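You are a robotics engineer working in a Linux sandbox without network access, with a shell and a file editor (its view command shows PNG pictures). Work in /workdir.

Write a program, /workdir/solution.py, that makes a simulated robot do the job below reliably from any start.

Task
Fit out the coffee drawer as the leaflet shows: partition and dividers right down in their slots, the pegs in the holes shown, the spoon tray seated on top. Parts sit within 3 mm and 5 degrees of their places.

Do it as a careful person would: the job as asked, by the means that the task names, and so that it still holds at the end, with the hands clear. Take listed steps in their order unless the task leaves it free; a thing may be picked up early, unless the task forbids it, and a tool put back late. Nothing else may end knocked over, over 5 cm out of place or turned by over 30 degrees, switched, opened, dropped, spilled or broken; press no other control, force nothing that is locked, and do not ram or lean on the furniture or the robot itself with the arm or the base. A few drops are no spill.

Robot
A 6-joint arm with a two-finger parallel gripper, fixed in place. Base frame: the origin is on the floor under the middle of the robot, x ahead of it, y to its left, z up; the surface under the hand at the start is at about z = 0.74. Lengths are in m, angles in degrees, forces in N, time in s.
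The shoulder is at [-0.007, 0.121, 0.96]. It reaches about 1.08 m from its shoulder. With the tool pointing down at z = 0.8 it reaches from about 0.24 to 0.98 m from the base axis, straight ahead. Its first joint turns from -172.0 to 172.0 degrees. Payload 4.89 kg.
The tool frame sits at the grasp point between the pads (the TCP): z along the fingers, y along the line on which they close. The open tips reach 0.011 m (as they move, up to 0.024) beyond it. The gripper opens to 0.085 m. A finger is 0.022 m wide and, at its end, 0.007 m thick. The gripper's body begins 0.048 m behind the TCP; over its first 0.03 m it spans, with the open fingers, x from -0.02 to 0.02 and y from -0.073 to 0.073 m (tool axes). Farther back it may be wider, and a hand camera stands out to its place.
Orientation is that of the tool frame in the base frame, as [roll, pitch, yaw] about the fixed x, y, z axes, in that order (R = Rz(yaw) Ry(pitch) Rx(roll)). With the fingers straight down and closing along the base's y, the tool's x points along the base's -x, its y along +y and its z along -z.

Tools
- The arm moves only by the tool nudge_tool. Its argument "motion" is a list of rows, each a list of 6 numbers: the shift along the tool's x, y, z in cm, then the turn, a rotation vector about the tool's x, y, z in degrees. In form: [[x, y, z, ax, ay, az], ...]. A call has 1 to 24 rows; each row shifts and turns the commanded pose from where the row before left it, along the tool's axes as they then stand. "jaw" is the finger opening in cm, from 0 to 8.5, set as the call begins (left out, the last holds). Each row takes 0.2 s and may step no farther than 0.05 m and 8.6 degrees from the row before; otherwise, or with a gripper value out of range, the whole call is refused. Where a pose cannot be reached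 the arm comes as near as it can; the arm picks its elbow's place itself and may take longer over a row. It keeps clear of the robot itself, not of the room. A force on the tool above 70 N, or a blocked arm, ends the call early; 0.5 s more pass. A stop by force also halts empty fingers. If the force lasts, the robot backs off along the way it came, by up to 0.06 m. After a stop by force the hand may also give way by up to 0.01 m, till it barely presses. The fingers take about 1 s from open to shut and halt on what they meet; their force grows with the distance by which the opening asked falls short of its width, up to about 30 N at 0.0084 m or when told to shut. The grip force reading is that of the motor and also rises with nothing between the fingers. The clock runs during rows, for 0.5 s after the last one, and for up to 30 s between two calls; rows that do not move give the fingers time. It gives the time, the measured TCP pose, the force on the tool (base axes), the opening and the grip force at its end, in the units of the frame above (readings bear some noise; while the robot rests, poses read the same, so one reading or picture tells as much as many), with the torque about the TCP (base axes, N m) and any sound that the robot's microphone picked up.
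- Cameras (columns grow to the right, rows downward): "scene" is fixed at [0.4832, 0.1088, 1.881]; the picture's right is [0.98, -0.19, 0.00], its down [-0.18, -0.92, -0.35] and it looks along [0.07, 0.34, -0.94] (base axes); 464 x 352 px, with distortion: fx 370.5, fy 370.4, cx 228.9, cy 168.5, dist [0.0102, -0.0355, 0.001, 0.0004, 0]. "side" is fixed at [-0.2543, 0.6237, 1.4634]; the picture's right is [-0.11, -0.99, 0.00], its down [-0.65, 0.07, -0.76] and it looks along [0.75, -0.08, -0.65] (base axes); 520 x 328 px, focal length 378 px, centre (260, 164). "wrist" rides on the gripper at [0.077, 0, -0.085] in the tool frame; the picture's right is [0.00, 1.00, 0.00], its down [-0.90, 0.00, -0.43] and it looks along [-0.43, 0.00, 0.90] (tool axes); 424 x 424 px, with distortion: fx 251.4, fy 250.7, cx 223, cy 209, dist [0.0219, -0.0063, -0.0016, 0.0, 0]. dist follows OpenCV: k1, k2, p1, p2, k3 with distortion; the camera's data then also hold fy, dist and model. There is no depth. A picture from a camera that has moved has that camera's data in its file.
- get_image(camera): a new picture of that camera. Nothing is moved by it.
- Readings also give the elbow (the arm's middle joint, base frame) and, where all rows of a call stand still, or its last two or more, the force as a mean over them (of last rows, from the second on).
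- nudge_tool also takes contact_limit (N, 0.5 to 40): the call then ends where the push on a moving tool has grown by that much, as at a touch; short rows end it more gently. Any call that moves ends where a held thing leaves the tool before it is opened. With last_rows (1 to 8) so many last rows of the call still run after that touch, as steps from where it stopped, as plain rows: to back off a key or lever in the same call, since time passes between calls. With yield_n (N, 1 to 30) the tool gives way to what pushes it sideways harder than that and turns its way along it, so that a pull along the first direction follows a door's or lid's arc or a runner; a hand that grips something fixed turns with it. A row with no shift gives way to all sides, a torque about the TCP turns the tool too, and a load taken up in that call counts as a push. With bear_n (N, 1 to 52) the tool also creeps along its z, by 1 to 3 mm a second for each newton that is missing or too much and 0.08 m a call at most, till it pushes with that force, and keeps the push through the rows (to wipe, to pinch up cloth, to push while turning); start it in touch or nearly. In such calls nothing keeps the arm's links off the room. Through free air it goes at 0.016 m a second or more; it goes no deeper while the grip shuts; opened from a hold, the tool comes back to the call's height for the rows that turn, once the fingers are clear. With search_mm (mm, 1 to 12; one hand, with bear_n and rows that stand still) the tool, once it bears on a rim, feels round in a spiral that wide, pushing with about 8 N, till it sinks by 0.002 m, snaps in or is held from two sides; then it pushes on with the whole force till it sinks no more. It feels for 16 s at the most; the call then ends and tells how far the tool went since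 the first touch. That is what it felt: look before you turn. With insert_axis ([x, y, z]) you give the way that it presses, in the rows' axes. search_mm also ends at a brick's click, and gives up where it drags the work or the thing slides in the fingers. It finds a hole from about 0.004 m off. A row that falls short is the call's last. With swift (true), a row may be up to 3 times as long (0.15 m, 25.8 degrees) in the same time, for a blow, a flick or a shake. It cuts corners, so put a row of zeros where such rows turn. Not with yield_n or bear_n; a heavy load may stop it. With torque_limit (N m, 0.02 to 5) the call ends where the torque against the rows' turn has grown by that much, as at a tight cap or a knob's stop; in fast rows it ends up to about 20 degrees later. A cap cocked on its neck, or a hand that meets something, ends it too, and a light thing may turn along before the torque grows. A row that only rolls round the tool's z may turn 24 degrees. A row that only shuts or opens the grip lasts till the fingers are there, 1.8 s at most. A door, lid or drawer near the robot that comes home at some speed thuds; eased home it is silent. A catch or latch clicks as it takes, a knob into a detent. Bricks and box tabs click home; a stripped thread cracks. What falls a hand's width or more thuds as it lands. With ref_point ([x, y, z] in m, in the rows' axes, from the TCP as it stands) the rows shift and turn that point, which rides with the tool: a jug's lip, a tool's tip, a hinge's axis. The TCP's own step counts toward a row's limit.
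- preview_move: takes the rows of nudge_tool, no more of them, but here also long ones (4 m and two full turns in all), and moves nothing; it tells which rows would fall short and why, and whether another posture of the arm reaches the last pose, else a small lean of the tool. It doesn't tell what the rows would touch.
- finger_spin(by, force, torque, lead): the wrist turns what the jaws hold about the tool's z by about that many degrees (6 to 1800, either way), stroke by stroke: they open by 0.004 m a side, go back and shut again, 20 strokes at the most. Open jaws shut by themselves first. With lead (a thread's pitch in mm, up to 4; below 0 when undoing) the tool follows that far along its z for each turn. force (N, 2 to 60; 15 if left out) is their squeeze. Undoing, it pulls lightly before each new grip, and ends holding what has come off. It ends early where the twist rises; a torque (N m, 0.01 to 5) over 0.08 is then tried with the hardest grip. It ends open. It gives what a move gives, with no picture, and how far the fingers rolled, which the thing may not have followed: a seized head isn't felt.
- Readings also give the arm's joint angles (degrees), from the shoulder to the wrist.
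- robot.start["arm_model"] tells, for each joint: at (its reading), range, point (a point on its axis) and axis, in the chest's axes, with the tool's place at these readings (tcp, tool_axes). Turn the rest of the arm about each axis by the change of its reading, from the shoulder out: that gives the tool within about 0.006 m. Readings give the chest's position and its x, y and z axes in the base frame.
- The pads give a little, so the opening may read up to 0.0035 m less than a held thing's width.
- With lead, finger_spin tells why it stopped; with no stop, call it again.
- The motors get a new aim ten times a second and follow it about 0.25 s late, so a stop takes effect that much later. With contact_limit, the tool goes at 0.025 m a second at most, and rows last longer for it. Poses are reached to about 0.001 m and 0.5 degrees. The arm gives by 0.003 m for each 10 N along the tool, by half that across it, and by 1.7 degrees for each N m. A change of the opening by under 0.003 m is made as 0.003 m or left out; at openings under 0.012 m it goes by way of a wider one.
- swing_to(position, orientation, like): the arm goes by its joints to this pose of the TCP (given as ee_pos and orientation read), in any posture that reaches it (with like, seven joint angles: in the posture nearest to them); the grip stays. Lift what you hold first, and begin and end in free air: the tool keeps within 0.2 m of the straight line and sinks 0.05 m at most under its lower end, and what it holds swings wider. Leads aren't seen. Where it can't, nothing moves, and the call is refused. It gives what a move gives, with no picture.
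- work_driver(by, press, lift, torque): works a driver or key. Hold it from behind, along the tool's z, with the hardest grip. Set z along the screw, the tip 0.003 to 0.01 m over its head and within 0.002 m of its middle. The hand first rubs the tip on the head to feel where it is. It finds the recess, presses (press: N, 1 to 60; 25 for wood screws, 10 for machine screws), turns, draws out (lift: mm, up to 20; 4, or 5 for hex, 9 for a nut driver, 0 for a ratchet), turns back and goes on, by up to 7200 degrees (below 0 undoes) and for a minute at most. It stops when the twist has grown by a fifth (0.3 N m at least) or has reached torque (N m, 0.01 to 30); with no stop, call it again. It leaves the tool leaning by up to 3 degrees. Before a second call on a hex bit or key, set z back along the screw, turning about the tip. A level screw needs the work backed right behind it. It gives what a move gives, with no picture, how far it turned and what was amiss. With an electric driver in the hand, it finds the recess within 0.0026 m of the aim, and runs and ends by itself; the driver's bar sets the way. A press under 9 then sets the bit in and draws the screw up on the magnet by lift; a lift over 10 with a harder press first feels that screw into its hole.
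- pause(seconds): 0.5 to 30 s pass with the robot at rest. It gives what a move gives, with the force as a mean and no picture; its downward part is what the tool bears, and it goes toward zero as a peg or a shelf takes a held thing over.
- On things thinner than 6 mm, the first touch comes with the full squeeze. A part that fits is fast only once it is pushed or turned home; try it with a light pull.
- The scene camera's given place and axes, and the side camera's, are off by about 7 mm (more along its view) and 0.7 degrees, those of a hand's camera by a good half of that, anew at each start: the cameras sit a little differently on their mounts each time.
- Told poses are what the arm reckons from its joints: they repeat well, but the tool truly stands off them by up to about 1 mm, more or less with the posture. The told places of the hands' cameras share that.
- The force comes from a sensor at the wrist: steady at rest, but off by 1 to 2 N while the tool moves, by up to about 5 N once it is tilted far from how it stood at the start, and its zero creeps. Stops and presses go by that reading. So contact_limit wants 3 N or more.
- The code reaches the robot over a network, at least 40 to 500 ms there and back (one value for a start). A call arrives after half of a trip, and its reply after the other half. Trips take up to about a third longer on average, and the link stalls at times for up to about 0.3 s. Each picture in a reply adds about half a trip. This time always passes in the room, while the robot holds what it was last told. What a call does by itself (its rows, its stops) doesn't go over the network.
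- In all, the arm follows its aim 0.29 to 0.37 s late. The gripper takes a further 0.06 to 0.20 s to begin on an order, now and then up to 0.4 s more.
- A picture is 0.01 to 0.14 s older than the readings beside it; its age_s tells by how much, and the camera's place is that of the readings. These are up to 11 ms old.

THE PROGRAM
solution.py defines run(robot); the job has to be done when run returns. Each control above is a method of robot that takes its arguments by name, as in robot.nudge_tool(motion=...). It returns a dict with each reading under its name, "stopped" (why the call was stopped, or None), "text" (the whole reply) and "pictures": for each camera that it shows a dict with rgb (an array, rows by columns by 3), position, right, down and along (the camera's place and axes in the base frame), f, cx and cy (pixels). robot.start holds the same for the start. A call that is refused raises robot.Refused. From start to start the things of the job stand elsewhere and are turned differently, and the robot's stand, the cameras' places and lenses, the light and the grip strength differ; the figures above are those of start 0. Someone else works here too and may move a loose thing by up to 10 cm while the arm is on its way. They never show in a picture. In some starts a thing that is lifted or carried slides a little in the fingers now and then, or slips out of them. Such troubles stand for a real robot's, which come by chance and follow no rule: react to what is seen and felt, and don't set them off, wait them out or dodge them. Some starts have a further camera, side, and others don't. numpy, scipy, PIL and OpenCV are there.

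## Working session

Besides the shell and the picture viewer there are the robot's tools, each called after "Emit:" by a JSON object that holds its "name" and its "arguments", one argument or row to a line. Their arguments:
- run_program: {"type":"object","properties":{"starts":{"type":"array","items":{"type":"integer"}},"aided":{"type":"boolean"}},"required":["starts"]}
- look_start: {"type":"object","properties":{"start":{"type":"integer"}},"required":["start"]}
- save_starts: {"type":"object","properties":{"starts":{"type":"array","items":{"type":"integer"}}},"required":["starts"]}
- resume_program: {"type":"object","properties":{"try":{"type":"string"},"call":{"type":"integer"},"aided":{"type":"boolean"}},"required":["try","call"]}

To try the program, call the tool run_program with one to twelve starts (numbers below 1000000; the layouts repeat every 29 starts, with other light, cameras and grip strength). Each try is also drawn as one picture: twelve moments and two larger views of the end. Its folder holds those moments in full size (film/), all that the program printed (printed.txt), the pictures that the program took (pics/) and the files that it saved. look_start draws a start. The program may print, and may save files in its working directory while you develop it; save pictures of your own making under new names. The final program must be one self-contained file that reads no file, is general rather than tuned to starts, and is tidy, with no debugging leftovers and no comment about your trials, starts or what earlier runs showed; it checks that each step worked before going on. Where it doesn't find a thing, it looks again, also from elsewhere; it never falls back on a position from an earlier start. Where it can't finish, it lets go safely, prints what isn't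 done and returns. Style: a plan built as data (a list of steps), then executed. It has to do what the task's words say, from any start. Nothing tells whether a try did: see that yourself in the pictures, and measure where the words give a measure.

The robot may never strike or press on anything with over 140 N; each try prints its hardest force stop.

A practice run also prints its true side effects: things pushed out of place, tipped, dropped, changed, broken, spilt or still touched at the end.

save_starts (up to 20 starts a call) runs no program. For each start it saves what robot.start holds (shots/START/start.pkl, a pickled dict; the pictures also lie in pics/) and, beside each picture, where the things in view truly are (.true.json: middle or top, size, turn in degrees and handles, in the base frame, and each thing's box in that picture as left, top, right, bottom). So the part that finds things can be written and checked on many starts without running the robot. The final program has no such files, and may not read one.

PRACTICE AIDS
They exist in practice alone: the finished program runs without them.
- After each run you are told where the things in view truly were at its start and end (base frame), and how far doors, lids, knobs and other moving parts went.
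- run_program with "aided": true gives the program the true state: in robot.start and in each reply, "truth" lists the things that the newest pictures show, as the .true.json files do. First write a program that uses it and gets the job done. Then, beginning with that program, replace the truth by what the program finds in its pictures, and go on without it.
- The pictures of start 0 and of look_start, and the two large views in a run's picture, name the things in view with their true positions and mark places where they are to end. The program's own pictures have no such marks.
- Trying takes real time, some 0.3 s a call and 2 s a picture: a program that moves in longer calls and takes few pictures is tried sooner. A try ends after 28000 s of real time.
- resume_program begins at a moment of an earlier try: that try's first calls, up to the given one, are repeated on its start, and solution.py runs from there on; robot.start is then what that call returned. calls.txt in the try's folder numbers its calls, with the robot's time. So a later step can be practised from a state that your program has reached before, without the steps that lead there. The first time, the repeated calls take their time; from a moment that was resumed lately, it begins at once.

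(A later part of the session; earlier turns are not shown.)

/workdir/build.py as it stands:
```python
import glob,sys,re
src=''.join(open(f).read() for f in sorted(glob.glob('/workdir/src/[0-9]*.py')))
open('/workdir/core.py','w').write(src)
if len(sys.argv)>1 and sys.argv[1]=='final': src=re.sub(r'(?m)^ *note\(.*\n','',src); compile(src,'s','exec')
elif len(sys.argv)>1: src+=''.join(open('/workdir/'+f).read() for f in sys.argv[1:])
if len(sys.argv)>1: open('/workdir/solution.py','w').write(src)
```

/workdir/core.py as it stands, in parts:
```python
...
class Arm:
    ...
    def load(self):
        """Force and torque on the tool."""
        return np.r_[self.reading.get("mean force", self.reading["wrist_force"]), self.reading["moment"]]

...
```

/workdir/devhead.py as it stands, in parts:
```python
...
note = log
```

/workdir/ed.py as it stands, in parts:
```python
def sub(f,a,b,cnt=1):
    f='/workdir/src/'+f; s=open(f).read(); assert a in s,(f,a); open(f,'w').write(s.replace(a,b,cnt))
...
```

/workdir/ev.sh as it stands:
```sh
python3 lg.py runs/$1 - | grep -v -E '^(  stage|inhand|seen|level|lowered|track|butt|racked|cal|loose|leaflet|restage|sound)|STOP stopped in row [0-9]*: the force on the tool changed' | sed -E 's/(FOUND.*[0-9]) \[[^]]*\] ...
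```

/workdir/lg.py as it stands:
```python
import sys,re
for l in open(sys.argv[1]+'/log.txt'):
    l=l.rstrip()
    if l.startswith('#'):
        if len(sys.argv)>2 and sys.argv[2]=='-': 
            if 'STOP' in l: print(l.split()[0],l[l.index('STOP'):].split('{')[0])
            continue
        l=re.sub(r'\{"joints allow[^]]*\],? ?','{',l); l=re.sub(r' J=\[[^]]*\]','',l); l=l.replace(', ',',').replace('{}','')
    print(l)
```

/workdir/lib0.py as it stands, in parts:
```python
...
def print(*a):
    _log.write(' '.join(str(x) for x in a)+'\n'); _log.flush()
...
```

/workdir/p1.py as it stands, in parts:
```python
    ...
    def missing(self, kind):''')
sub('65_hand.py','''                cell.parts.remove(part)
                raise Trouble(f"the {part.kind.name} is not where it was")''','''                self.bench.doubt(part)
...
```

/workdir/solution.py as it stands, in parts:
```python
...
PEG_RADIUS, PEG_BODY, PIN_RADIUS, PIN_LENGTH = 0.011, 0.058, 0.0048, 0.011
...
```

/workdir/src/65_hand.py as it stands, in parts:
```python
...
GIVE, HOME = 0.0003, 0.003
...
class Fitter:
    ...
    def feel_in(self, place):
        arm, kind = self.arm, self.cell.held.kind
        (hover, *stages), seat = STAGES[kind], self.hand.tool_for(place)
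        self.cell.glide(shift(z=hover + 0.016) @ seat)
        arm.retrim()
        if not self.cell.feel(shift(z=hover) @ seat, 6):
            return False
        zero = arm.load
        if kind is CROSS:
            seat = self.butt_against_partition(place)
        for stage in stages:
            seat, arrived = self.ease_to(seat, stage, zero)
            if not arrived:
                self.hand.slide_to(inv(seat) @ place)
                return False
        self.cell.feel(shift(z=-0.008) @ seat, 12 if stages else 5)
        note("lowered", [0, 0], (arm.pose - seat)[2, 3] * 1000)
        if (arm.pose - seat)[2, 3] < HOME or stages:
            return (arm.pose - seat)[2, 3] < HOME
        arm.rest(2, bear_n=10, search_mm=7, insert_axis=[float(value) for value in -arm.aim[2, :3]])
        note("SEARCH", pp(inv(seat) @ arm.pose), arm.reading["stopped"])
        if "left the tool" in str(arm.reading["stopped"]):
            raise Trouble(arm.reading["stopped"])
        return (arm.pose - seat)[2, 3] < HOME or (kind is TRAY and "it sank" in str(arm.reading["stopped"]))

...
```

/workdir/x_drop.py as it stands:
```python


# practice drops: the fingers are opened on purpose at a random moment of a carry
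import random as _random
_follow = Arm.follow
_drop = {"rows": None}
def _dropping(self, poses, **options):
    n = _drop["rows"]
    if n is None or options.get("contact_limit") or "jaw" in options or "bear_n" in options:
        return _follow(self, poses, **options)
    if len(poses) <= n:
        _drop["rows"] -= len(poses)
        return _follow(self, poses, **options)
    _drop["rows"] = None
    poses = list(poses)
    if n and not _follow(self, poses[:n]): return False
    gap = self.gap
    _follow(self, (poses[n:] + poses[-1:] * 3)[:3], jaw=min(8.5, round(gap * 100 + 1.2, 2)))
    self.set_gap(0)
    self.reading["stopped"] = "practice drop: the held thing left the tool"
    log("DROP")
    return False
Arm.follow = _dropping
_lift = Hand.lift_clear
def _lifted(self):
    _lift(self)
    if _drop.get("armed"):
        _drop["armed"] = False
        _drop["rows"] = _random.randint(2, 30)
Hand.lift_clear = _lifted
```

Emit:
{"name": "run_program", "arguments": {
  "starts": [51,52,53,54,55,56,57,58,59,60]
}}

```text
start 51: the program ran to its end; ended at 1388 s after 569 calls; force stops 0; side effects: none; picture: runs/033_start51/film.png
truly, at the start (base frame, m): coffee drawer middle [0.628, -0.174, 0.793], turned -89.0 degrees; drawer partition middle [0.667, 0.141, 0.781], turned -10.0 degrees; long divider middle [0.674, 0.176, 0.771], turned -10.0 degrees; long divider middle [0.68, 0.212, 0.771], turned -10.0 degrees; cross divider middle [0.686, 0.247, 0.771], turned -10.0 degrees; cross divider middle [0.692, 0.283, 0.771], turned -10.0 degrees; cross divider middle [0.699, 0.318, 0.771], turned -10.0 degrees; saucer peg middle [0.543, -0.501, 0.774], turned 103.0 degrees; saucer peg middle [0.638, -0.509, 0.774], turned -12.0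 degrees; saucer peg middle [0.702, -0.486, 0.774], turned 102.0 degrees; saucer peg middle [0.781, -0.492, 0.751], turned -2.0 degrees; spoon tray middle [0.746, -0.627, 0.754], turned -8.0 degrees; leaflet middle [0.938, -0.125, 0.949], turned -82.0 degrees; slotted divider holder middle [0.683, 0.229, 0.75], turned -100.0 degrees
truly, at the end (base frame, m): coffee drawer middle [0.628, -0.174, 0.793], turned -89.0 degrees; drawer partition middle [0.656, -0.173, 0.787], turned 1.0 degrees; long divider middle [0.655, -0.109, 0.777], turned 1.0 degrees; long divider middle [0.654, -0.05, 0.777], turned 1.0 degrees; cross divider middle [0.654, -0.079, 0.777], turned -89.0 degrees; cross divider middle [0.706, -0.079, 0.777], turned -89.0 degrees; cross divider middle [0.602, -0.08, 0.777], turned -89.0 degrees; saucer peg middle [0.704, -0.217, 0.787], turned 94.0 degrees; saucer peg middle [0.609, -0.218, 0.787], turned -14.0 degrees; saucer peg middle [0.706, -0.312, 0.787], turned 80.0 degrees; saucer peg middle [0.61, -0.314, 0.787], turned 20.0 degrees; spoon tray middle [0.655, -0.079, 0.808], turned 91.0 degrees; slotted divider holder middle [0.683, 0.23, 0.75], turned -100.0 degrees; leaflet middle [0.938, -0.125, 0.949], turned -82.0 degrees
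back right peg: stopped in row 17: the held thing left the tool; the commanded pose is now the measured one
back right peg: stopped in row 12: the held thing left the tool; the commanded pose is now the measured one
front right peg: stopped in row 16: the held thing left the tool; the commanded pose is now the measured one
The drawer is fitted out.

start 52: the program ran to its end; ended at 1314 s after 529 calls; force stops 0; side effects: none; picture: runs/033_start52/film.png
truly, at the start (base frame, m): coffee drawer middle [0.615, 0.366, 0.793], turned -44.0 degrees; drawer partition middle [0.365, 0.501, 0.781], turned 37.0 degrees; long divider middle [0.343, 0.53, 0.771], turned 37.0 degrees; long divider middle [0.321, 0.558, 0.771], turned 37.0 degrees; cross divider middle [0.3, 0.587, 0.771], turned 37.0 degrees; cross divider middle [0.278, 0.616, 0.771], turned 37.0 degrees; cross divider middle [0.256, 0.645, 0.771], turned 37.0 degrees; saucer peg middle [0.742, 0.166, 0.751], turned 123.0 degrees; saucer peg middle [0.834, 0.22, 0.783], turned -42.0 degrees; saucer peg middle [0.903, 0.208, 0.751], turned -131.0 degrees; saucer peg middle [0.958, 0.351, 0.774], turned 152.0 degrees; spoon tray middle [0.873, 0.084, 0.754], turned -72.0 degrees
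truly, at the end (base frame, m): coffee drawer middle [0.615, 0.367, 0.793], turned -44.0 degrees; drawer partition middle [0.635, 0.387, 0.787], turned 46.0 degrees; long divider middle [0.588, 0.432, 0.777], turned 46.0 degrees; long divider middle [0.546, 0.473, 0.777], turned 46.0 degrees; cross divider middle [0.567, 0.452, 0.777], turned -44.0 degrees; cross divider middle [0.603, 0.489, 0.777], turned -44.0 degrees; cross divider middle [0.531, 0.414, 0.777], turned -44.0 degrees; saucer peg middle [0.701, 0.255, 0.787], turned -75.0 degrees; saucer peg middle [0.699, 0.39, 0.787], turned -56.0 degrees; saucer peg middle [0.633, 0.322, 0.787], turned 46.0 degrees; saucer peg middle [0.768, 0.324, 0.787], turned 137.0 degrees; spoon tray middle [0.567, 0.452, 0.808], turned -44.0 degrees; slotted divider holder middle [0.311, 0.573, 0.75], turned -53.0 degrees
middle cross divider: stopped in row 3: the held thing left the tool; the commanded pose is now the measured one
front right peg: stopped in row 3: the held thing left the tool; the commanded pose is now the measured one
The drawer is fitted out.

start 53: the program ran to its end; ended at 857 s after 407 calls; force stops 0; side effects: none; picture: runs/033_start53/film.png
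truly, at the start (base frame, m): coffee drawer middle [0.591, 0.442, 0.793], turned -47.0 degrees; drawer partition middle [0.398, 0.638, 0.781], turned 56.0 degrees; long divider middle [0.368, 0.658, 0.771], turned 56.0 degrees; long divider middle [0.338, 0.678, 0.771], turned 56.0 degrees; cross divider middle [0.308, 0.699, 0.771], turned 56.0 degrees; cross divider middle [0.279, 0.719, 0.771], turned 56.0 degrees; cross divider middle [0.249, 0.739, 0.771], turned 56.0 degrees; saucer peg middle [0.735, 0.196, 0.774], turned 80.0 degrees; saucer peg middle [0.828, 0.307, 0.783], turned -57.0 degrees; saucer peg middle [0.873, 0.337, 0.783], turned -57.0 degrees; saucer peg middle [0.944, 0.335, 0.774], turned 25.0 degrees; spoon tray middle [0.975, 0.194, 0.754], turned 55.0 degrees; slotted divider holder middle [0.323, 0.688, 0.75], turned -34.0 degrees
truly, at the end (base frame, m): coffee drawer middle [0.59, 0.441, 0.793], turned -47.0 degrees; drawer partition middle [0.611, 0.46, 0.787], turned 43.0 degrees; long divider middle [0.567, 0.507, 0.777], turned 43.0 degrees; long divider middle [0.527, 0.55, 0.777], turned 43.0 degrees; cross divider middle [0.547, 0.529, 0.777], turned -47.0 degrees; cross divider middle [0.585, 0.564, 0.777], turned -47.0 degrees; cross divider middle [0.509, 0.493, 0.777], turned -47.0 degrees; saucer peg middle [0.675, 0.46, 0.787], turned 65.0 degrees; saucer peg middle [0.605, 0.394, 0.787], turned -85.0 degrees; saucer peg middle [0.741, 0.389, 0.787], turned -97.0 degrees; saucer peg middle [0.67, 0.324, 0.787], turned -76.0 degrees; spoon tray middle [0.547, 0.529, 0.808], turned 132.0 degrees; slotted divider holder middle [0.323, 0.688, 0.75], turned -34.0 degrees
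The drawer is fitted out.

start 54: the program ran to its end; ended at 1050 s after 432 calls; force stops 0; side effects: none; picture: runs/033_start54/film.png
truly, at the start (base frame, m): coffee drawer middle [0.513, 0.422, 0.793], turned -37.0 degrees; drawer partition middle [0.261, 0.605, 0.781], turned 86.0 degrees; long divider middle [0.225, 0.608, 0.771], turned 86.0 degrees; long divider middle [0.189, 0.61, 0.771], turned 86.0 degrees; cross divider middle [0.153, 0.613, 0.771], turned 86.0 degrees; cross divider middle [0.117, 0.615, 0.771], turned 86.0 degrees; cross divider middle [0.081, 0.617, 0.771], turned 86.0 degrees; saucer peg middle [0.629, 0.155, 0.774], turned 151.0 degrees; saucer peg middle [0.761, 0.293, 0.783], turned -50.0 degrees; saucer peg middle [0.766, 0.207, 0.774], turned 44.0 degrees; saucer peg middle [0.841, 0.257, 0.774], turned 159.0 degrees; spoon tray middle [0.885, 0.1, 0.754], turned 145.0 degrees; slotted divider holder middle [0.171, 0.611, 0.75], turned -4.0 degrees
truly, at the end (base frame, m): coffee drawer middle [0.513, 0.421, 0.793], turned -37.0 degrees; drawer partition middle [0.53, 0.444, 0.787], turned 53.0 degrees; long divider middle [0.478, 0.482, 0.777], turned 53.0 degrees; long divider middle [0.432, 0.518, 0.777], turned 53.0 degrees; cross divider middle [0.455, 0.5, 0.777], turned -37.0 degrees; cross divider middle [0.486, 0.541, 0.777], turned -37.0 degrees; cross divider middle [0.423, 0.459, 0.777], turned -37.0 degrees; saucer peg middle [0.612, 0.32, 0.787], turned 156.0 degrees; saucer peg middle [0.594, 0.455, 0.787], turned -67.0 degrees; saucer peg middle [0.535, 0.379, 0.787], turned 28.0 degrees; saucer peg middle [0.67, 0.397, 0.787], turned 129.0 degrees; spoon tray middle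 [0.455, 0.5, 0.808], turned 143.0 degrees; slotted divider holder middle [0.171, 0.611, 0.75], turned -4.0 degrees; leaflet middle [0.681, 0.645, 0.949], turned -37.0 degrees
The drawer is fitted out.

start 55: the program ran to its end; ended at 996 s after 442 calls; force stops 0; side effects: none; picture: runs/033_start55/film.png
truly, at the start (base frame, m): coffee drawer middle [0.539, 0.456, 0.793], turned -40.0 degrees; drawer partition middle [0.285, 0.563, 0.781], turned 48.0 degrees; long divider middle [0.259, 0.587, 0.771], turned 48.0 degrees; long divider middle [0.232, 0.611, 0.771], turned 48.0 degrees; cross divider middle [0.205, 0.636, 0.771], turned 48.0 degrees; cross divider middle [0.178, 0.66, 0.771], turned 48.0 degrees; cross divider middle [0.151, 0.684, 0.771], turned 48.0 degrees; saucer peg middle [0.628, 0.227, 0.751], turned 67.0 degrees; saucer peg middle [0.785, 0.156, 0.774], turned -110.0 degrees; saucer peg middle [0.862, 0.395, 0.774], turned 151.0 degrees; saucer peg middle [0.868, 0.449, 0.774], turned 42.0 degrees; spoon tray middle [1.041, 0.35, 0.754], turned 104.0 degrees; slotted divider holder middle [0.218, 0.624, 0.75], turned -42.0 degrees
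truly, at the end (base frame, m): coffee drawer middle [0.539, 0.456, 0.793], turned -40.0 degrees; drawer partition middle [0.557, 0.478, 0.787], turned 51.0 degrees; long divider middle [0.507, 0.519, 0.777], turned 50.0 degrees; long divider middle [0.462, 0.556, 0.777], turned 50.0 degrees; cross divider middle [0.484, 0.538, 0.777], turned -40.0 degrees; cross divider middle [0.518, 0.577, 0.777], turned -40.0 degrees; cross divider middle [0.451, 0.497, 0.777], turned -40.0 degrees; saucer peg middle [0.634, 0.351, 0.787], turned -100.0 degrees; saucer peg middle [0.695, 0.426, 0.787], turned -124.0 degrees; saucer peg middle [0.621, 0.487, 0.787], turned 140.0 degrees; saucer peg middle [0.56, 0.413, 0.787], turned 163.0 degrees; spoon tray middle [0.484, 0.537, 0.808], turned 141.0 degrees; slotted divider holder middle [0.218, 0.624, 0.75], turned -42.0 degrees
The drawer is fitted out.

start 56: the program ran to its end; ended at 837 s after 405 calls; force stops 0; side effects: none; picture: runs/033_start56/film.png
truly, at the start (base frame, m): coffee drawer middle [0.526, 0.427, 0.793], turned -41.0 degrees; drawer partition middle [0.326, 0.652, 0.781], turned 40.0 degrees; long divider middle [0.303, 0.68, 0.771], turned 40.0 degrees; long divider middle [0.28, 0.707, 0.771], turned 40.0 degrees; cross divider middle [0.257, 0.735, 0.771], turned 40.0 degrees; cross divider middle [0.234, 0.763, 0.771], turned 40.0 degrees; cross divider middle [0.21, 0.79, 0.771], turned 40.0 degrees; saucer peg middle [0.602, 0.063, 0.774], turned -42.0 degrees; saucer peg middle [0.783, 0.302, 0.783], turned -37.0 degrees; saucer peg middle [0.816, 0.344, 0.783], turned -37.0 degrees; saucer peg middle [0.881, 0.246, 0.774], turned -96.0 degrees; spoon tray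 middle [0.823, 0.13, 0.754], turned 54.0 degrees; leaflet middle [0.681, 0.645, 0.949], turned -37.0 degrees
truly, at the end (base frame, m): coffee drawer middle [0.526, 0.428, 0.793], turned -41.0 degrees; drawer partition middle [0.544, 0.448, 0.787], turned 49.0 degrees; long divider middle [0.496, 0.492, 0.777], turned 49.0 degrees; long divider middle [0.451, 0.53, 0.777], turned 49.0 degrees; cross divider middle [0.474, 0.511, 0.777], turned -41.0 degrees; cross divider middle [0.508, 0.55, 0.777], turned -41.0 degrees; cross divider middle [0.44, 0.472, 0.777], turned -41.0 degrees; saucer peg middle [0.609, 0.456, 0.787], turned -42.0 degrees; saucer peg middle [0.546, 0.383, 0.787], turned -52.0 degrees; saucer peg middle [0.618, 0.32, 0.787], turned -66.0 degrees; saucer peg middle [0.681, 0.392, 0.787], turned -125.0 degrees; spoon tray middle [0.473, 0.512, 0.808], turned 139.0 degrees; leaflet middle [0.681, 0.645, 0.949], turned -37.0 degrees; slotted divider holder middle [0.269, 0.721, 0.75], turned -50.0 degrees
The drawer is fitted out.

start 57: the program ran to its end; ended at 944 s after 427 calls; force stops 0; side effects: none; picture: runs/033_start57/film.png
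truly, at the start (base frame, m): coffee drawer middle [0.641, -0.065, 0.793], turned -86.0 degrees; drawer partition middle [0.636, 0.212, 0.781], turned -4.0 degrees; long divider middle [0.639, 0.248, 0.771], turned -4.0 degrees; long divider middle [0.641, 0.284, 0.771], turned -4.0 degrees; cross divider middle [0.644, 0.32, 0.771], turned -4.0 degrees; cross divider middle [0.647, 0.356, 0.771], turned -4.0 degrees; cross divider middle [0.649, 0.392, 0.771], turned -4.0 degrees; saucer peg middle [0.52, -0.314, 0.774], turned -114.0 degrees; saucer peg middle [0.722, -0.287, 0.751], turned -55.0 degrees; saucer peg middle [0.782, -0.397, 0.751], turned 179.0 degrees; saucer peg middle [0.829, -0.337, 0.783], turned -93.0 degrees; spoon tray middle [0.748, -0.501, 0.754], turned 35.0 degrees; leaflet middle [0.938, -0.025, 0.949], turned -82.0 degrees; slotted divider holder middle [0.643, 0.302, 0.75], turned -94.0 degrees
truly, at the end (base frame, m): coffee drawer middle [0.641, -0.065, 0.793], turned -86.0 degrees; drawer partition middle [0.669, -0.063, 0.787], turned 4.0 degrees; long divider middle [0.664, 0.002, 0.777], turned 4.0 degrees; long divider middle [0.661, 0.06, 0.777], turned 4.0 degrees; cross divider middle [0.662, 0.031, 0.777], turned -86.0 degrees; cross divider middle [0.714, 0.034, 0.777], turned -86.0 degrees; cross divider middle [0.61, 0.027, 0.777], turned -87.0 degrees; saucer peg middle [0.725, -0.2, 0.787], turned -99.0 degrees; saucer peg middle [0.629, -0.206, 0.787], turned 28.0 degrees; saucer peg middle [0.623, -0.11, 0.787], turned -42.0 degrees; saucer peg middle [0.719, -0.104, 0.787], turned -109.0 degrees; spoon tray middle [0.662, 0.03, 0.808], turned 94.0 degrees; slotted divider holder middle [0.643, 0.302, 0.75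], turned -94.0 degrees; leaflet middle [0.938, -0.025, 0.949], turned -82.0 degrees
The drawer is fitted out.

start 58: the program ran to its end; ended at 941 s after 468 calls; force stops 0; side effects: none; picture: runs/033_start58/film.png
truly, at the start (base frame, m): coffee drawer middle [0.564, 0.464, 0.793], turned -44.0 degrees; drawer partition middle [0.324, 0.658, 0.781], turned 33.0 degrees; long divider middle [0.305, 0.689, 0.771], turned 33.0 degrees; long divider middle [0.285, 0.719, 0.771], turned 33.0 degrees; cross divider middle [0.266, 0.749, 0.771], turned 33.0 degrees; cross divider middle [0.246, 0.779, 0.771], turned 33.0 degrees; cross divider middle [0.226, 0.809, 0.771], turned 33.0 degrees; saucer peg middle [0.691, 0.199, 0.751], turned -46.0 degrees; saucer peg middle [0.824, 0.213, 0.774], turned 97.0 degrees; saucer peg middle [0.814, 0.327, 0.783], turned -46.0 degrees; saucer peg middle [0.938, 0.515, 0.774], turned -103.0 degrees; spoon tray middle [0.959, 0.22, 0.754], turned -158.0 degrees; slotted divider holder middle [0.275, 0.734, 0.75], turned -57.0 degrees
truly, at the end (base frame, m): coffee drawer middle [0.563, 0.462, 0.793], turned -44.0 degrees; drawer partition middle [0.583, 0.482, 0.787], turned 46.0 degrees; long divider middle [0.537, 0.527, 0.777], turned 46.0 degrees; long divider middle [0.495, 0.568, 0.777], turned 46.0 degrees; cross divider middle [0.515, 0.548, 0.777], turned -45.0 degrees; cross divider middle [0.552, 0.585, 0.777], turned -45.0 degrees; cross divider middle [0.479, 0.511, 0.777], turned -45.0 degrees; saucer peg middle [0.649, 0.35, 0.787], turned 16.0 degrees; saucer peg middle [0.648, 0.486, 0.787], turned 79.0 degrees; saucer peg middle [0.716, 0.419, 0.787], turned -89.0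 degrees; saucer peg middle [0.58, 0.417, 0.787], turned 2.0 degrees; spoon tray middle [0.515, 0.547, 0.808], turned -45.0 degrees
spoon tray: stopped in row 3: the held thing left the tool; the commanded pose is now the measured one
The drawer is fitted out.

start 59: the program ran to its end; ended at 1129 s after 516 calls; force stops 0; side effects: none; picture: runs/033_start59/film.png
truly, at the start (base frame, m): coffee drawer middle [0.541, 0.446, 0.793], turned -39.0 degrees; drawer partition middle [0.378, 0.667, 0.781], turned 44.0 degrees; long divider middle [0.353, 0.693, 0.771], turned 44.0 degrees; long divider middle [0.328, 0.719, 0.771], turned 44.0 degrees; cross divider middle [0.303, 0.745, 0.771], turned 44.0 degrees; cross divider middle [0.278, 0.771, 0.771], turned 44.0 degrees; cross divider middle [0.253, 0.797, 0.771], turned 44.0 degrees; saucer peg middle [0.644, 0.175, 0.774], turned -176.0 degrees; saucer peg middle [0.773, 0.272, 0.783], turned -39.0 degrees; saucer peg middle [0.807, 0.314, 0.783], turned -39.0 degrees; saucer peg middle [0.888, 0.326, 0.751], turned -129.0 degrees; spoon tray middle [0.897, 0.156, 0.754], turned -116.0 degrees
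truly, at the end (base frame, m): coffee drawer middle [0.541, 0.445, 0.793], turned -38.0 degrees; drawer partition middle [0.559, 0.467, 0.787], turned 52.0 degrees; long divider middle [0.507, 0.506, 0.777], turned 52.0 degrees; long divider middle [0.461, 0.543, 0.777], turned 52.0 degrees; cross divider middle [0.484, 0.525, 0.777], turned -39.0 degrees; cross divider middle [0.516, 0.565, 0.777], turned -39.0 degrees; cross divider middle [0.452, 0.484, 0.777], turned -39.0 degrees; saucer peg middle [0.563, 0.402, 0.787], turned 154.0 degrees; saucer peg middle [0.622, 0.478, 0.787], turned -54.0 degrees; saucer peg middle [0.698, 0.418, 0.787], turned -87.0 degrees; saucer peg middle [0.638, 0.342, 0.787], turned 172.0 degrees; spoon tray middle [0.483, 0.524, 0.808], turned -38.0 degrees; slotted divider holder middle [0.316, 0.732, 0.75], turned -46.0 degrees
middle cross divider: stopped in row 3: the held thing left the tool; the commanded pose is now the measured one
spoon tray: the spoon tray is not where it was
The drawer is fitted out.

start 60: the program ran to its end; ended at 868 s after 395 calls; force stops 0; side effects: none; picture: runs/033_start60/film.png
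truly, at the start (base frame, m): coffee drawer middle [0.469, 0.401, 0.793], turned -46.0 degrees; drawer partition middle [0.3, 0.592, 0.781], turned 53.0 degrees; long divider middle [0.271, 0.613, 0.771], turned 53.0 degrees; long divider middle [0.243, 0.635, 0.771], turned 53.0 degrees; cross divider middle [0.214, 0.657, 0.771], turned 53.0 degrees; cross divider middle [0.185, 0.679, 0.771], turned 53.0 degrees; cross divider middle [0.157, 0.7, 0.771], turned 53.0 degrees; saucer peg middle [0.562, 0.032, 0.774], turned 169.0 degrees; saucer peg middle [0.696, 0.229, 0.783], turned -51.0 degrees; saucer peg middle [0.764, 0.143, 0.774], turned -77.0 degrees; saucer peg middle [0.826, 0.387, 0.774], turned 99.0 degrees; spoon tray middle [0.879, 0.217, 0.754], turned -40.0 degrees; drilled peg block middle [0.717, 0.246, 0.75], turned -51.0 degrees
truly, at the end (base frame, m): coffee drawer middle [0.469, 0.401, 0.793], turned -46.0 degrees; drawer partition middle [0.489, 0.421, 0.787], turned 44.0 degrees; long divider middle [0.443, 0.466, 0.777], turned 44.0 degrees; long divider middle [0.402, 0.508, 0.777], turned 44.0 degrees; cross divider middle [0.423, 0.487, 0.777], turned -46.0 degrees; cross divider middle [0.46, 0.523, 0.777], turned -46.0 degrees; cross divider middle [0.385, 0.451, 0.777], turned -46.0 degrees; saucer peg middle [0.62, 0.353, 0.787], turned 153.0 degrees; saucer peg middle [0.485, 0.355, 0.787], turned -66.0 degrees; saucer peg middle [0.553, 0.422, 0.787], turned -92.0 degrees; saucer peg middle [0.552, 0.286, 0.787], turned 86.0 degrees; spoon tray middle [0.423, 0.487, 0.808], turned -46.0 degrees; slotted divider holder middle [0.228, 0.646, 0.75], turned -37.0 degrees; leaflet middle [0.681, 0.645, 0.949], turned -37.0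 degrees
The drawer is fitted out.
```

```bash
cd /workdir; ls runs/033_start51 | grep -v '^v[0-9]'; cat sm.py | head -30; for s in 51 52 53 54 55 56 57 58 59 60; do echo -n "$s: "; grep -c -E "SEARCH" runs/033_start$s/log.txt | tr '\n' ' '; grep -E "^verify" runs/033_start$s/log.txt | awk '{printf "%s ", $(NF-1)}'; echo; done; sh ev.sh 033_start51 60
```

```text
calls.txt
film
film.png
log.txt
pics
printed.txt
solution.py
start.pkl
import sys,re,glob
# one-screen summary of runs
for run in sys.argv[1:]:
    L=open(run+'/log.txt').read().split('\n'); n=0; out=[]
    for l in L:
        if l.startswith('#'):
            n=int(l.split()[0][1:])
            if 'STOP' in l and 'as was asked' not in l: out.append(f'#{n} '+l[l.index('STOP'):][:60])
            continue
        s=l.replace(', ',',')
        if l.startswith(('TROUBLE','LOST','SLID','PUT','NOT','Stopped','restage','make','Trace','caught','FOUND','ASTRAY','SEARCH','RELOC','HUNT','STAGE','DRAG')) or 'Error' in l:
            out.append(f'#{n} '+s[:95]+(' '+prev if l.startswith(('SLID','NOT')) else ''))
        if l.startswith(('inhand','verify')): prev=s
        if l.startswith('take'): kind=l.split('[')[0][5:]
        if l.startswith('  stage') and 'False' in l: out.append(f'#{n} {kind}'+s[7:60])
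        if l.startswith('lowered') and float(l.split()[-1])>2.5: out.append(f'#{n} {kind}{s[8:-3]}')
        if l.startswith('level'):
            z=float(re.findall(r'-?[\d.]+',l)[2])
            if abs(z)>2: out.append(f'#{n} {kind}level z {z}')
    print('==',run,n,'calls;',open(run+'/printed.txt').read().strip().replace('\n',' | ')[-200:])
    for o in out[:int(__import__('os').environ.get('N',25))]: print('  ',o)
51: 3 0.7387 0.9837 0.9836 0.8996 0.9262 0.9348 0.8398 0.0 0.0 0.8547 0.7415 0.7915 0.7745 
52: 0 0.7851 0.9842 0.9774 0.9167 0.9301 0.9388 0.7678 0.805 0.7075 0.7303 0.8153 
53: 3 0.8148 0.9812 0.9848 0.9271 0.947 0.9346 0.803 0.806 0.7931 0.8051 0.7974 
54: 4 0.7194 0.9715 0.9645 0.9383 0.9259 0.9354 0.6585 0.6987 0.602 0.6595 0.7355 
55: 2 0.7822 0.9828 0.9703 0.9212 0.9087 0.925 0.7585 0.7342 0.6942 0.73 0.746 
56: 3 0.777 0.9858 0.9787 0.927 0.9267 0.9198 0.665 0.7174 0.6567 0.6926 0.7285 
57: 2 0.7853 0.9739 0.9667 0.917 0.9054 0.9142 0.6683 0.7512 0.72 0.6886 0.7033 
58: 3 0.7697 0.9788 0.9676 0.9243 0.9488 0.9326 0.7746 0.7951 0.7393 0.8017 0.805 
59: 1 0.8002 0.9873 0.9814 0.9218 0.8762 0.9148 0.7171 0.7436 0.7206 0.7094 0.811 
60: 0 0.8068 0.9826 0.9784 0.9288 0.9287 0.9333 0.7045 0.7742 0.6895 0.688 0.7681 
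rack [-494.0, 35.0, 0.0] [0.0, 0.0, 80.0] 0.9209
take partition [-20.0, 0.0, 33.5] [0.0, 180.0, 0.0] 0.023 10.4619
verify partition [0.0, 0.3, 0.5] [1.12, -0.16, 0.02] 0.7387 653
take long divider [-20.0, 0.0, 23.4] [0.0, 180.0, 0.0] 0.02 10.4717
verify right long divider [-1.0, 0.2, 0.7] [-0.05, -0.1, -0.06] 0.9837 844
take long divider [-20.0, 0.0, 23.4] [0.0, 180.0, 0.0] 0.02 10.481
verify left long divider [0.0, 0.5, 0.6] [0.11, -0.09, 0.04] 0.9836 842
take cross divider [-0.8, 0.0, 23.4] [0.0, 180.0, 0.0] 0.02 10.2233
verify middle cross divider [-0.0, -0.3, 0.8] [-0.56, 0.07, 0.05] 0.8996 636
take cross divider [-0.8, 0.0, 29.4] [0.0, 180.0, 0.0] 0.02 9.6125
verify back cross divider [-0.2, -0.5, 1.0] [0.11, 0.09, 0.09] 0.9262 653
take cross divider [-0.8, 0.0, 29.4] [0.0, 180.0, 0.0] 0.02 9.3937
SLID
verify front cross divider [-0.2, -0.0, 0.8] [0.07, -0.02, -0.03] 0.9348 659
take peg [-0.0, 0.0, 24.2] [0.0, 180.0, 0.0] 0.044 7.9084
#318 STOP stopped in row 2: it sank and bears again, or is held from two sides; the commanded pose is now the measured one 
SEARCH [0.4, -0.4, 0.4] [-0.0, 0.0, -0.02] stopped in row 2: it sank and bears again, or is held from two sides; the commanded pose is now the measure
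verify back left peg [0.0, -0.1, -0.4] [0.57, 0.32, -0.0] 0.8398 173
take peg [-0.0, 0.0, 24.2] [0.0, 180.0, 0.0] 0.044 7.8803
#334 STOP stopped in row 17: the held thing left the tool; the commanded pose is now the measured one 
TROUBLE back right peg stopped in row 17: the held thing left the tool; the commanded pose is now the measured one
LOST peg [31.6, 32.5, 834.6] [0.15, -0.17, 30.02]
verify back right peg [0.0, 0.0, 0.0] [0.0, 0.0, -0.0] 0.0 0
NOT SEATED
HUNT peg [32.4, 33.9, 802.8] [4.93, -0.71, -42.07] 0.4246 True
FOUND peg [31.7, 33.0, 804.2] [0.49, -0.89, -6.49] 0.3827
take peg [-0.0, 0.0, 24.2] [0.0, 180.0, 0.0] 0.044 7.8054
SEARCH [-6.1, -0.6, -17.7] [-0.8, 0.09, 0.79] None
SEARCH [-5.9, 0.8, -8.5] [-0.0, -0.1, 0.68] None
#391 STOP stopped in row 12: the held thing left the tool; the commanded pose is now the measured one 
TROUBLE back right peg stopped in row 12: the held thing left the tool; the commanded pose is now the measured one
LOST peg [-9.2, -8.9, 858.6] [10.04, -23.82, 44.12]
verify back right peg [0.0, 0.0, 0.0] [0.0, 0.0, -0.0] 0.0 0
NOT SEATED
HUNT peg [-39.4, -38.4, 776.1] [92.22, 79.76, -121.97] 0.6752 True
FOUND peg [-39.8, -38.7, 775.9] [92.2, 75.92, -122.36] 0.6573
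STAGE [100.0, -230.0, 751.0] [0.0, -90.0, -0.0]
take peg [20.1, 0.0, -15.6] [0.0, -50.0, 0.0] 0.031 -6.595
FOUND peg [99.9, -230.3, 750.8] [-15.56, -87.01, 17.2] 0.9388
take peg [-0.0, 0.0, 24.2] [0.0, 180.0, 0.0] 0.044 7.8663
verify back right peg [-0.2, -0.3, -0.6] [0.73, -0.26, -0.0] 0.8547 200
take peg [16.6, 0.0, 15.6] [-0.0, -130.0, -0.0] 0.044 0.7543
verify front left peg [-0.3, 0.3, -1.1] [0.02, 0.74, -0.0] 0.7415 152
STAGE [200.0, -230.0, 751.0] [-46.72, 80.93, 46.72]
take peg [-16.8, 0.0, 4.2] [0.0, 100.0, 0.0] 0.044 -4.5759
#498 STOP stopped in row 16: the held thing left the tool; the commanded pose is now the measured one 
TROUBLE front right peg stopped in row 16: the held thing left the tool; the commanded pose is now the measured one
LOST peg [198.5, -229.5, 874.2] [-46.79, 80.96, 46.43]
HUNT peg [213.5, -241.4, 749.7] [-45.56, 78.26, 21.84] 0.8735 True
FOUND peg [213.8, -241.4, 751.9] [-48.6, 76.77, 18.78] 0.8899
take peg [16.6, 0.0, 15.6] [-0.0, -130.0, -0.0] 0.044 0.1072
verify front right peg [-0.0, 0.1, -1.0] [0.28, -0.59, -0.0] 0.7915 186
take spoon tray [-21.2, 0.0, 16.1] [0.0, 165.0, 0.0] 0.072 4.0668
verify spoon tray [0.0, -0.0, 0.0] [-0.21, -0.22, -0.28] 0.7745 759
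```

View /workdir/runs/033_start51/film.png

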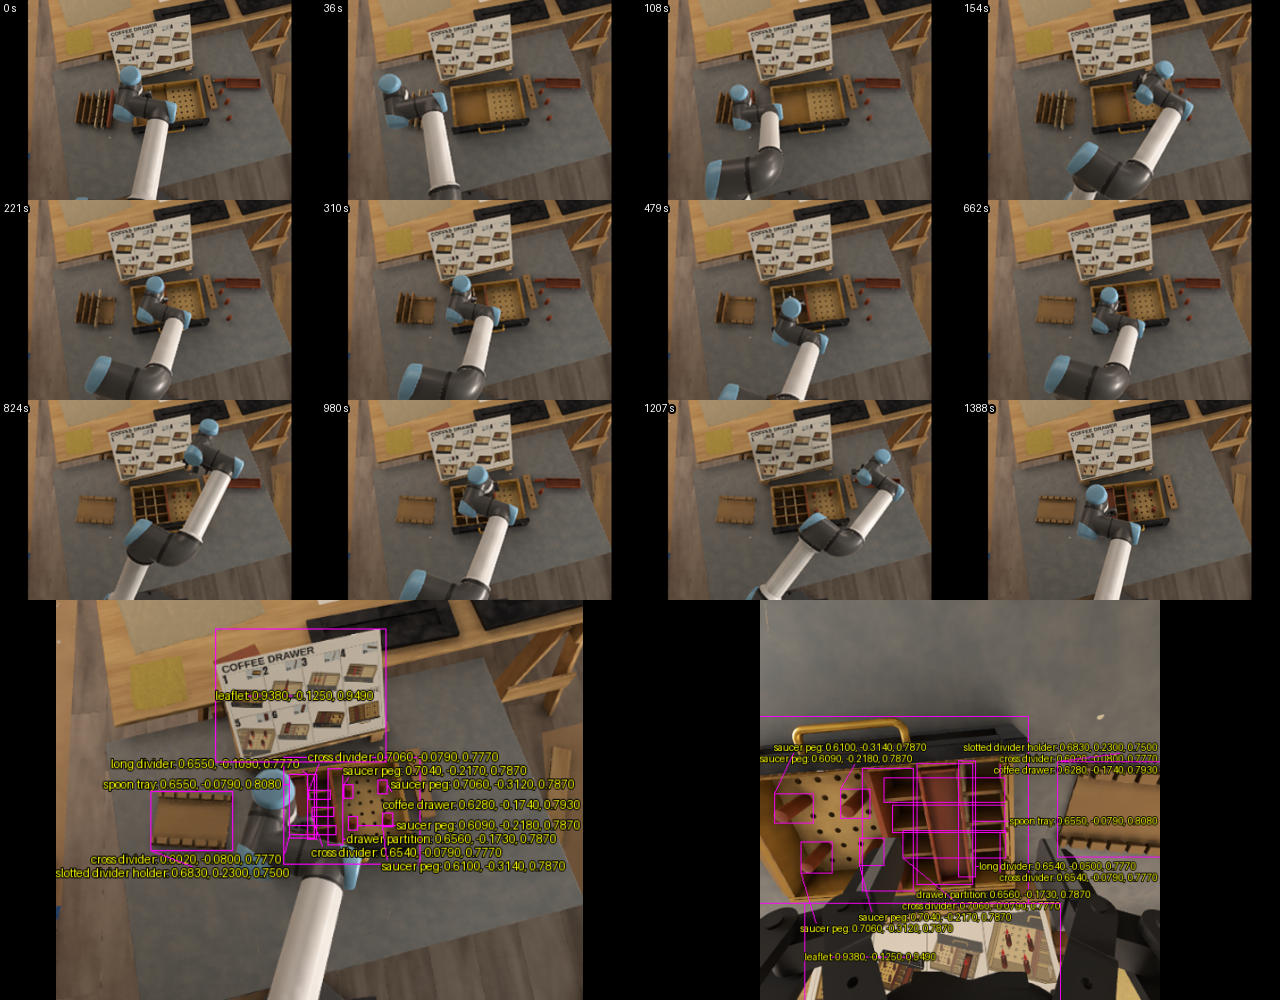

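```bash
cd /workdir; awk '/FOUND peg \[31.7/{f=1} f{print} /#392/{exit}' runs/033_start51/log.txt | sed -E 's/ J=.*\]  ?//; s/\{.mean force.*//; s/\{"joints.*//' | cut -c1-230; grep -h "^SEARCH" runs/033*/log.txt | cut -c1-100
```

```text
FOUND peg [31.7, 33.0, 804.2] [0.49, -0.89, -6.49] 0.3827 [691.2, -296.2, 804.2] [-0.3, -1.1, -95.5]
take peg [-0.0, 0.0, 24.2] [0.0, 180.0, 0.0] 0.044 7.8054
#362 nudge rows=1 {'jaw': 4.4} t=837.1 p=[0.66, -0.343, 1.0317] o=[-179.9, 14.0, -125.3] F=[-0.6, 0.0, 2.1] M=[-0.07, -0.02, -0.02] gap=0.0444 g=0.0
#363 nudge rows=19  t=841.9 p=[0.691, -0.2957, 0.8756] o=[-179.7, 0.8, 144.7] F=[0.1, -0.8, 0.9] M=[0.12, 0.01, 0.02] gap=0.0444 g=0.1
#364 nudge rows=13 {'contact_limit': 6} t=845.5 p=[0.6913, -0.2956, 0.8283] o=[-179.7, 0.8, 144.7] F=[0.0, -0.2, 1.4] M=[0.01, -0.01, 0.01] gap=0.0444 g=0.0
#365 nudge rows=1 {'jaw': 0.0} t=847.2 p=[0.6913, -0.2956, 0.8284] o=[-179.7, 0.8, 144.3] F=[-0.4, -0.6, 2.2] M=[0.08, -0.07, 0.01] gap=0.0216 g=38.8
#366 nudge rows=11 {'contact_limit': 20} t=850.4 p=[0.6913, -0.296, 0.8582] o=[-179.7, 0.8, 144.3] F=[0.2, 0.1, 0.8] M=[-0.03, 0.05, 0.0] gap=0.0216 g=39.0
#367 nudge rows=3  t=851.9 p=[0.6913, -0.296, 0.8581] o=[-179.7, 0.8, 144.3] F=[0.3, -0.2, 0.8] M=[0.03, 0.06, 0.0] gap=0.0216 g=38.7
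#368 nudge rows=6  t=854.1 p=[0.6904, -0.297, 0.8587] o=[-179.9, 0.1, 121.2] F=[0.1, -0.8, 1.5] M=[0.11, 0.01, 0.0] gap=0.0216 g=38.6
#369 nudge rows=14 {'contact_limit': 4} t=857.0 p=[0.691, -0.297, 0.8284] o=[-179.9, 0.1, 120.7] F=[-0.1, -1.1, 1.5] M=[0.14, -0.04, 0.01] gap=0.0216 g=38.8STOP stopped in row 10: the force on the tool changed by as much as was as
#370 nudge rows=6 {'contact_limit': 4} t=858.2 p=[0.6909, -0.297, 0.8284] o=[-179.9, 0.1, 120.7] F=[0.0, -0.7, 1.5] M=[0.07, -0.01, 0.02] gap=0.0216 g=38.7STOP stopped in row 2: the force on the tool changed by as much as was aske
sound -0.3358
#371 nudge rows=3  t=859.8 p=[0.6908, -0.2971, 0.8531] o=[-179.9, 0.0, 120.7] F=[-0.6, -0.5, 0.8] M=[0.06, -0.07, 0.0] gap=0.0216 g=39.0
#372 nudge rows=3  t=861.3 p=[0.7065, -0.3132, 0.8531] o=[-179.9, 0.1, 120.7] F=[0.2, -0.5, 1.2] M=[0.06, 0.03, 0.03] gap=0.0216 g=38.6
#373 nudge rows=7 {'contact_limit': 6} t=863.7 p=[0.7071, -0.312, 0.8376] o=[-179.9, 0.1, 120.7] F=[0.4, -0.5, 1.4] M=[0.09, 0.03, 0.02] gap=0.0212 g=39.2
#374 nudge rows=11 {'contact_limit': 5} t=865.0 p=[0.7071, -0.312, 0.8376] o=[-179.9, 0.1, 120.7] F=[0.3, -0.6, 1.9] M=[0.06, -0.01, 0.01] gap=0.0212 g=39.4STOP stopped in row 3: the force on the tool changed by as much as was ask
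lowered [0, 0] 20.2
#375 nudge rows=2 {'bear_n': 10, 'search_mm': 7, 'insert_axis': [-0.0017395776809985496, -1.639360869846992e-21, 0.9999984869336013]} t=882.5 p=[0.7092, -0.3179, 0.8351] o=[179.2, -0.2, 120.2] F=[4.3, 1.9, 7.2] M=[0.23, -0.25, -0.
SEARCH [-6.1, -0.6, -17.7] [-0.8, 0.09, 0.79] None
#376 nudge rows=3  t=884.0 p=[0.7071, -0.3184, 0.8738] o=[-179.8, -0.4, 120.2] F=[0.7, -0.7, 1.2] M=[0.1, 0.09, 0.0] gap=0.0212 g=39.0
#377 nudge rows=3  t=885.6 p=[0.6908, -0.3024, 0.8534] o=[-179.8, -0.4, 120.2] F=[0.7, -1.2, 1.6] M=[0.17, 0.1, 0.01] gap=0.0212 g=38.7
#378 nudge rows=13 {'contact_limit': 4} t=887.2 p=[0.6906, -0.3015, 0.8453] o=[-179.9, -0.4, 120.7] F=[1.0, -0.4, 1.9] M=[-0.02, 0.07, 0.02] gap=0.0212 g=38.6STOP stopped in row 4: the force on the tool changed by as much as was a
#379 nudge rows=11 {'contact_limit': 4} t=888.5 p=[0.6906, -0.3015, 0.8453] o=[-179.9, -0.4, 120.7] F=[0.7, -0.2, 1.7] M=[0.0, 0.02, 0.03] gap=0.0212 g=38.6STOP stopped in row 3: the force on the tool changed by as much as was ask
sound 16.9008
#380 nudge rows=3  t=890.1 p=[0.6905, -0.3017, 0.8705] o=[-179.8, -0.4, 120.7] F=[0.3, -0.6, 0.5] M=[0.08, 0.04, -0.01] gap=0.0212 g=38.4
#381 nudge rows=3  t=891.6 p=[0.7064, -0.3136, 0.87] o=[179.8, -0.1, 121.2] F=[-0.3, -0.6, 1.3] M=[0.07, -0.01, 0.0] gap=0.0212 g=38.5
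#382 nudge rows=7 {'contact_limit': 6} t=894.0 p=[0.7065, -0.3126, 0.8547] o=[179.8, -0.1, 121.2] F=[0.2, -0.8, 1.8] M=[0.1, 0.04, 0.02] gap=0.0212 g=38.7
#383 nudge rows=11 {'contact_limit': 5} t=895.8 p=[0.7062, -0.3127, 0.8453] o=[179.7, 0.0, 121.2] F=[0.6, -1.1, 2.1] M=[0.08, 0.03, 0.02] gap=0.0212 g=38.8STOP stopped in row 5: the force on the tool changed by as much as was aske
lowered [0, 0] 10.9996
#384 nudge rows=2 {'bear_n': 10, 'search_mm': 7, 'insert_axis': [-0.0017395776809985498, -5.0908583874905377e-20, 0.9999984869336013]} t=913.4 p=[0.7103, -0.3169, 0.8428] o=[-180.0, 0.0, 120.3] F=[0.2, -1.8, 9.0] M=[0.04, 0.11, 0.
SEARCH [-5.9, 0.8, -8.5] [-0.0, -0.1, 0.68] None
#385 nudge rows=3  t=914.9 p=[0.7093, -0.3168, 0.8906] o=[-180.0, -0.2, 119.8] F=[0.2, -0.8, 0.2] M=[0.11, 0.02, 0.01] gap=0.0212 g=38.3
#386 nudge rows=24  t=920.8 p=[0.6639, -0.25, 0.9222] o=[180.0, -0.2, -118.2] F=[0.3, -1.0, 1.3] M=[0.15, 0.03, -0.01] gap=0.0212 g=39.4
#387 nudge rows=11  t=924.0 p=[0.6616, -0.2398, 0.877] o=[180.0, 0.1, -90.1] F=[-0.1, -0.3, 1.4] M=[0.05, -0.02, 0.03] gap=0.0212 g=39.2
#388 image wrist
#389 nudge rows=20  t=929.5 p=[0.6657, -0.2662, 0.9712] o=[180.0, -0.3, -179.1] F=[0.5, -0.3, 0.9] M=[0.04, 0.08, -0.01] gap=0.0212 g=38.6
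#390 image wrist
#391 nudge rows=13  t=933.3 p=[0.636, -0.244, 0.8956] o=[179.8, 25.2, 135.8] F=[-1.5, 0.2, 0.7] M=[0.04, -0.15, 0.07] gap=0.0 g=30.9STOP stopped in row 12: the held thing left the tool; the commanded pose is now the measured one 
TROUBLE back right peg stopped in row 12: the held thing left the tool; the commanded pose is now the measured one
#392 nudge rows=3  t=934.8 p=[0.6361, -0.244, 0.8955] o=[179.8, 25.1, 135.8] F=[-1.4, 0.9, 0.7] M=[-0.03, -0.17, 0.05] gap=0.0 g=31.7
SEARCH [0.4, -0.4, 0.4] [-0.0, 0.0, -0.02] stopped in row 2: it sank and bears again, or is held fro
SEARCH [-6.1, -0.6, -17.7] [-0.8, 0.09, 0.79] None
SEARCH [-5.9, 0.8, -8.5] [-0.0, -0.1, 0.68] None
SEARCH [1.0, 0.1, -0.1] [-0.2, -0.2, 0.1] stopped in row 2: it sank and bears again, or is held from
SEARCH [2.0, -2.0, -0.2] [-1.1, -0.7, -0.31] stopped in row 2: it sank and bears again, or is held f
SEARCH [0.1, -5.1, 0.4] [-1.81, -2.1, -0.31] None
SEARCH [1.0, 0.3, 0.7] [0.6, -1.0, 0.05] None
SEARCH [0.8, -2.4, -0.1] [-1.3, -0.6, -0.26] stopped in row 2: it sank and bears again, or is held f
SEARCH [0.0, -0.4, -0.0] [0.3, -0.0, -0.05] stopped in row 2: it sank and bears again, or is held fr
SEARCH [1.0, -3.4, -0.0] [-1.2, -0.3, 0.04] stopped in row 2: it sank and bears again, or is held fr
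SEARCH [0.3, 1.9, 0.3] [1.1, 0.1, 0.05] stopped in row 2: it sank and bears again, or is held from t
SEARCH [1.5, 0.3, 0.0] [0.1, -0.4, -0.15] stopped in row 2: it sank and bears again, or is held from
SEARCH [0.7, -0.0, -0.1] [-0.2, 0.2, -0.12] stopped in row 2: it sank and bears again, or is held fr
SEARCH [1.7, -2.0, 0.2] [-1.6, -0.7, -0.13] stopped in row 2: it sank and bears again, or is held fr
SEARCH [-2.8, 2.5, 0.1] [0.2, 0.0, 0.08] stopped in row 2: it sank and bears again, or is held from 
SEARCH [0.8, 0.2, -0.2] [-0.0, -0.1, -0.03] stopped in row 2: it sank and bears again, or is held fr
SEARCH [1.2, 0.8, -0.1] [0.4, -0.0, -0.33] stopped in row 2: it sank and bears again, or is held fro
SEARCH [2.5, -1.3, -0.1] [-0.91, -0.89, -0.66] stopped in row 2: it sank and bears again, or is held
SEARCH [1.1, -2.6, -0.2] [-0.9, -0.4, -0.65] stopped in row 2: it sank and bears again, or is held f
SEARCH [-0.7, -0.2, -1.0] [-0.28, 0.9, -0.34] stopped in row 2: it sank and bears again, or is held 
SEARCH [3.1, 0.6, -1.2] [0.01, 0.2, -2.6] None
```

```bash
cd /workdir; ls shots | tr '\n' ' '; ls shots/3 shots/3/pics; python3 -c "
import json;d=json.load(open([f for f in __import__('glob').glob('shots/3/pics/*scene.true.json')][0]));print(json.dumps(d)[:1500])"
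```

```text
0 1 10 11 12 13 14 15 16 17 18 19 2 20 21 22 23 24 25 26 27 28 3 4 5 6 7 8 9 shots/3:
pics
start.pkl

shots/3/pics:
000_scene.json
000_scene.png
000_scene.true.json
000_side.json
000_side.png
000_side.true.json
000_wrist.json
000_wrist.png
000_wrist.true.json
{"time_s": 0.0, "things": [{"name": "coffee drawer", "centre": [0.661, -0.064, 0.793], "size": [0.41, 0.289, 0.106], "yaw": -82.0, "tilt": 0, "foot_top_z": [0.74, 0.846], "handles": [[0.526, -0.083, 0.831]], "box": [139, 95, 313, 228]}, {"name": "drawer partition", "centre": [0.683, 0.209, 0.781], "size": [0.216, 0.009, 0.07], "yaw": 18.0, "tilt": 0, "foot_top_z": [0.746, 0.816], "box": [132, 80, 153, 161]}, {"name": "long divider", "centre": [0.672, 0.244, 0.771], "size": [0.216, 0.006, 0.05], "yaw": 18.0, "tilt": 0, "foot_top_z": [0.746, 0.796], "box": [121, 82, 140, 160]}, {"name": "long divider", "centre": [0.661, 0.278, 0.771], "size": [0.216, 0.006, 0.05], "yaw": 18.0, "tilt": 0, "foot_top_z": [0.746, 0.796], "box": [107, 80, 127, 158]}, {"name": "cross divider", "centre": [0.65, 0.312, 0.771], "size": [0.178, 0.006, 0.05], "yaw": 18.0, "tilt": 0, "foot_top_z": [0.746, 0.796], "box": [95, 85, 115, 151]}, {"name": "cross divider", "centre": [0.639, 0.346, 0.771], "size": [0.178, 0.006, 0.05], "yaw": 18.0, "tilt": 0, "foot_top_z": [0.746, 0.796], "box": [83, 84, 102, 149]}, {"name": "cross divider", "centre": [0.628, 0.381, 0.771], "size": [0.178, 0.006, 0.05], "yaw": 18.0, "tilt": 0, "foot_top_z": [0.746, 0.796], "box": [69, 83, 90, 148]}, {"name": "saucer peg", "centre": [0.465, -0.379, 0.774], "size": [0.022, 0.022, 0.069], "yaw": -107.0, "tilt": 0, "foot_top_z": [0.74, 0.809], "box": [305, 280, 317, 290]}, {"name": "saucer peg", "centre": [0.566, -0.376, 0.774], "size
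```

```bash
cd /workdir; cat > p.py <<'E'
from ed import *
sub('65_hand.py','''        note("lowered", [0, 0], (arm.pose - seat)[2, 3] * 1000)
        if (arm.pose - seat)[2, 3] < HOME or stages:
            return (arm.pose - seat)[2, 3] < HOME
''','''        height = (arm.pose - seat)[2, 3]
        note("lowered", [0, 0], height * 1000)
        if stages or not HOME <= height < PIN_LENGTH + HOME:
            return height < HOME
''')
E
python3 p.py && python3 build.py final && cp solution.py final_v2.py; python3 build.py devhead.py x_drop.py x2.py && python3 lint.py
```

```text
unknown attrs ['SIGNS']
unused ['_b', '_time'] []
```

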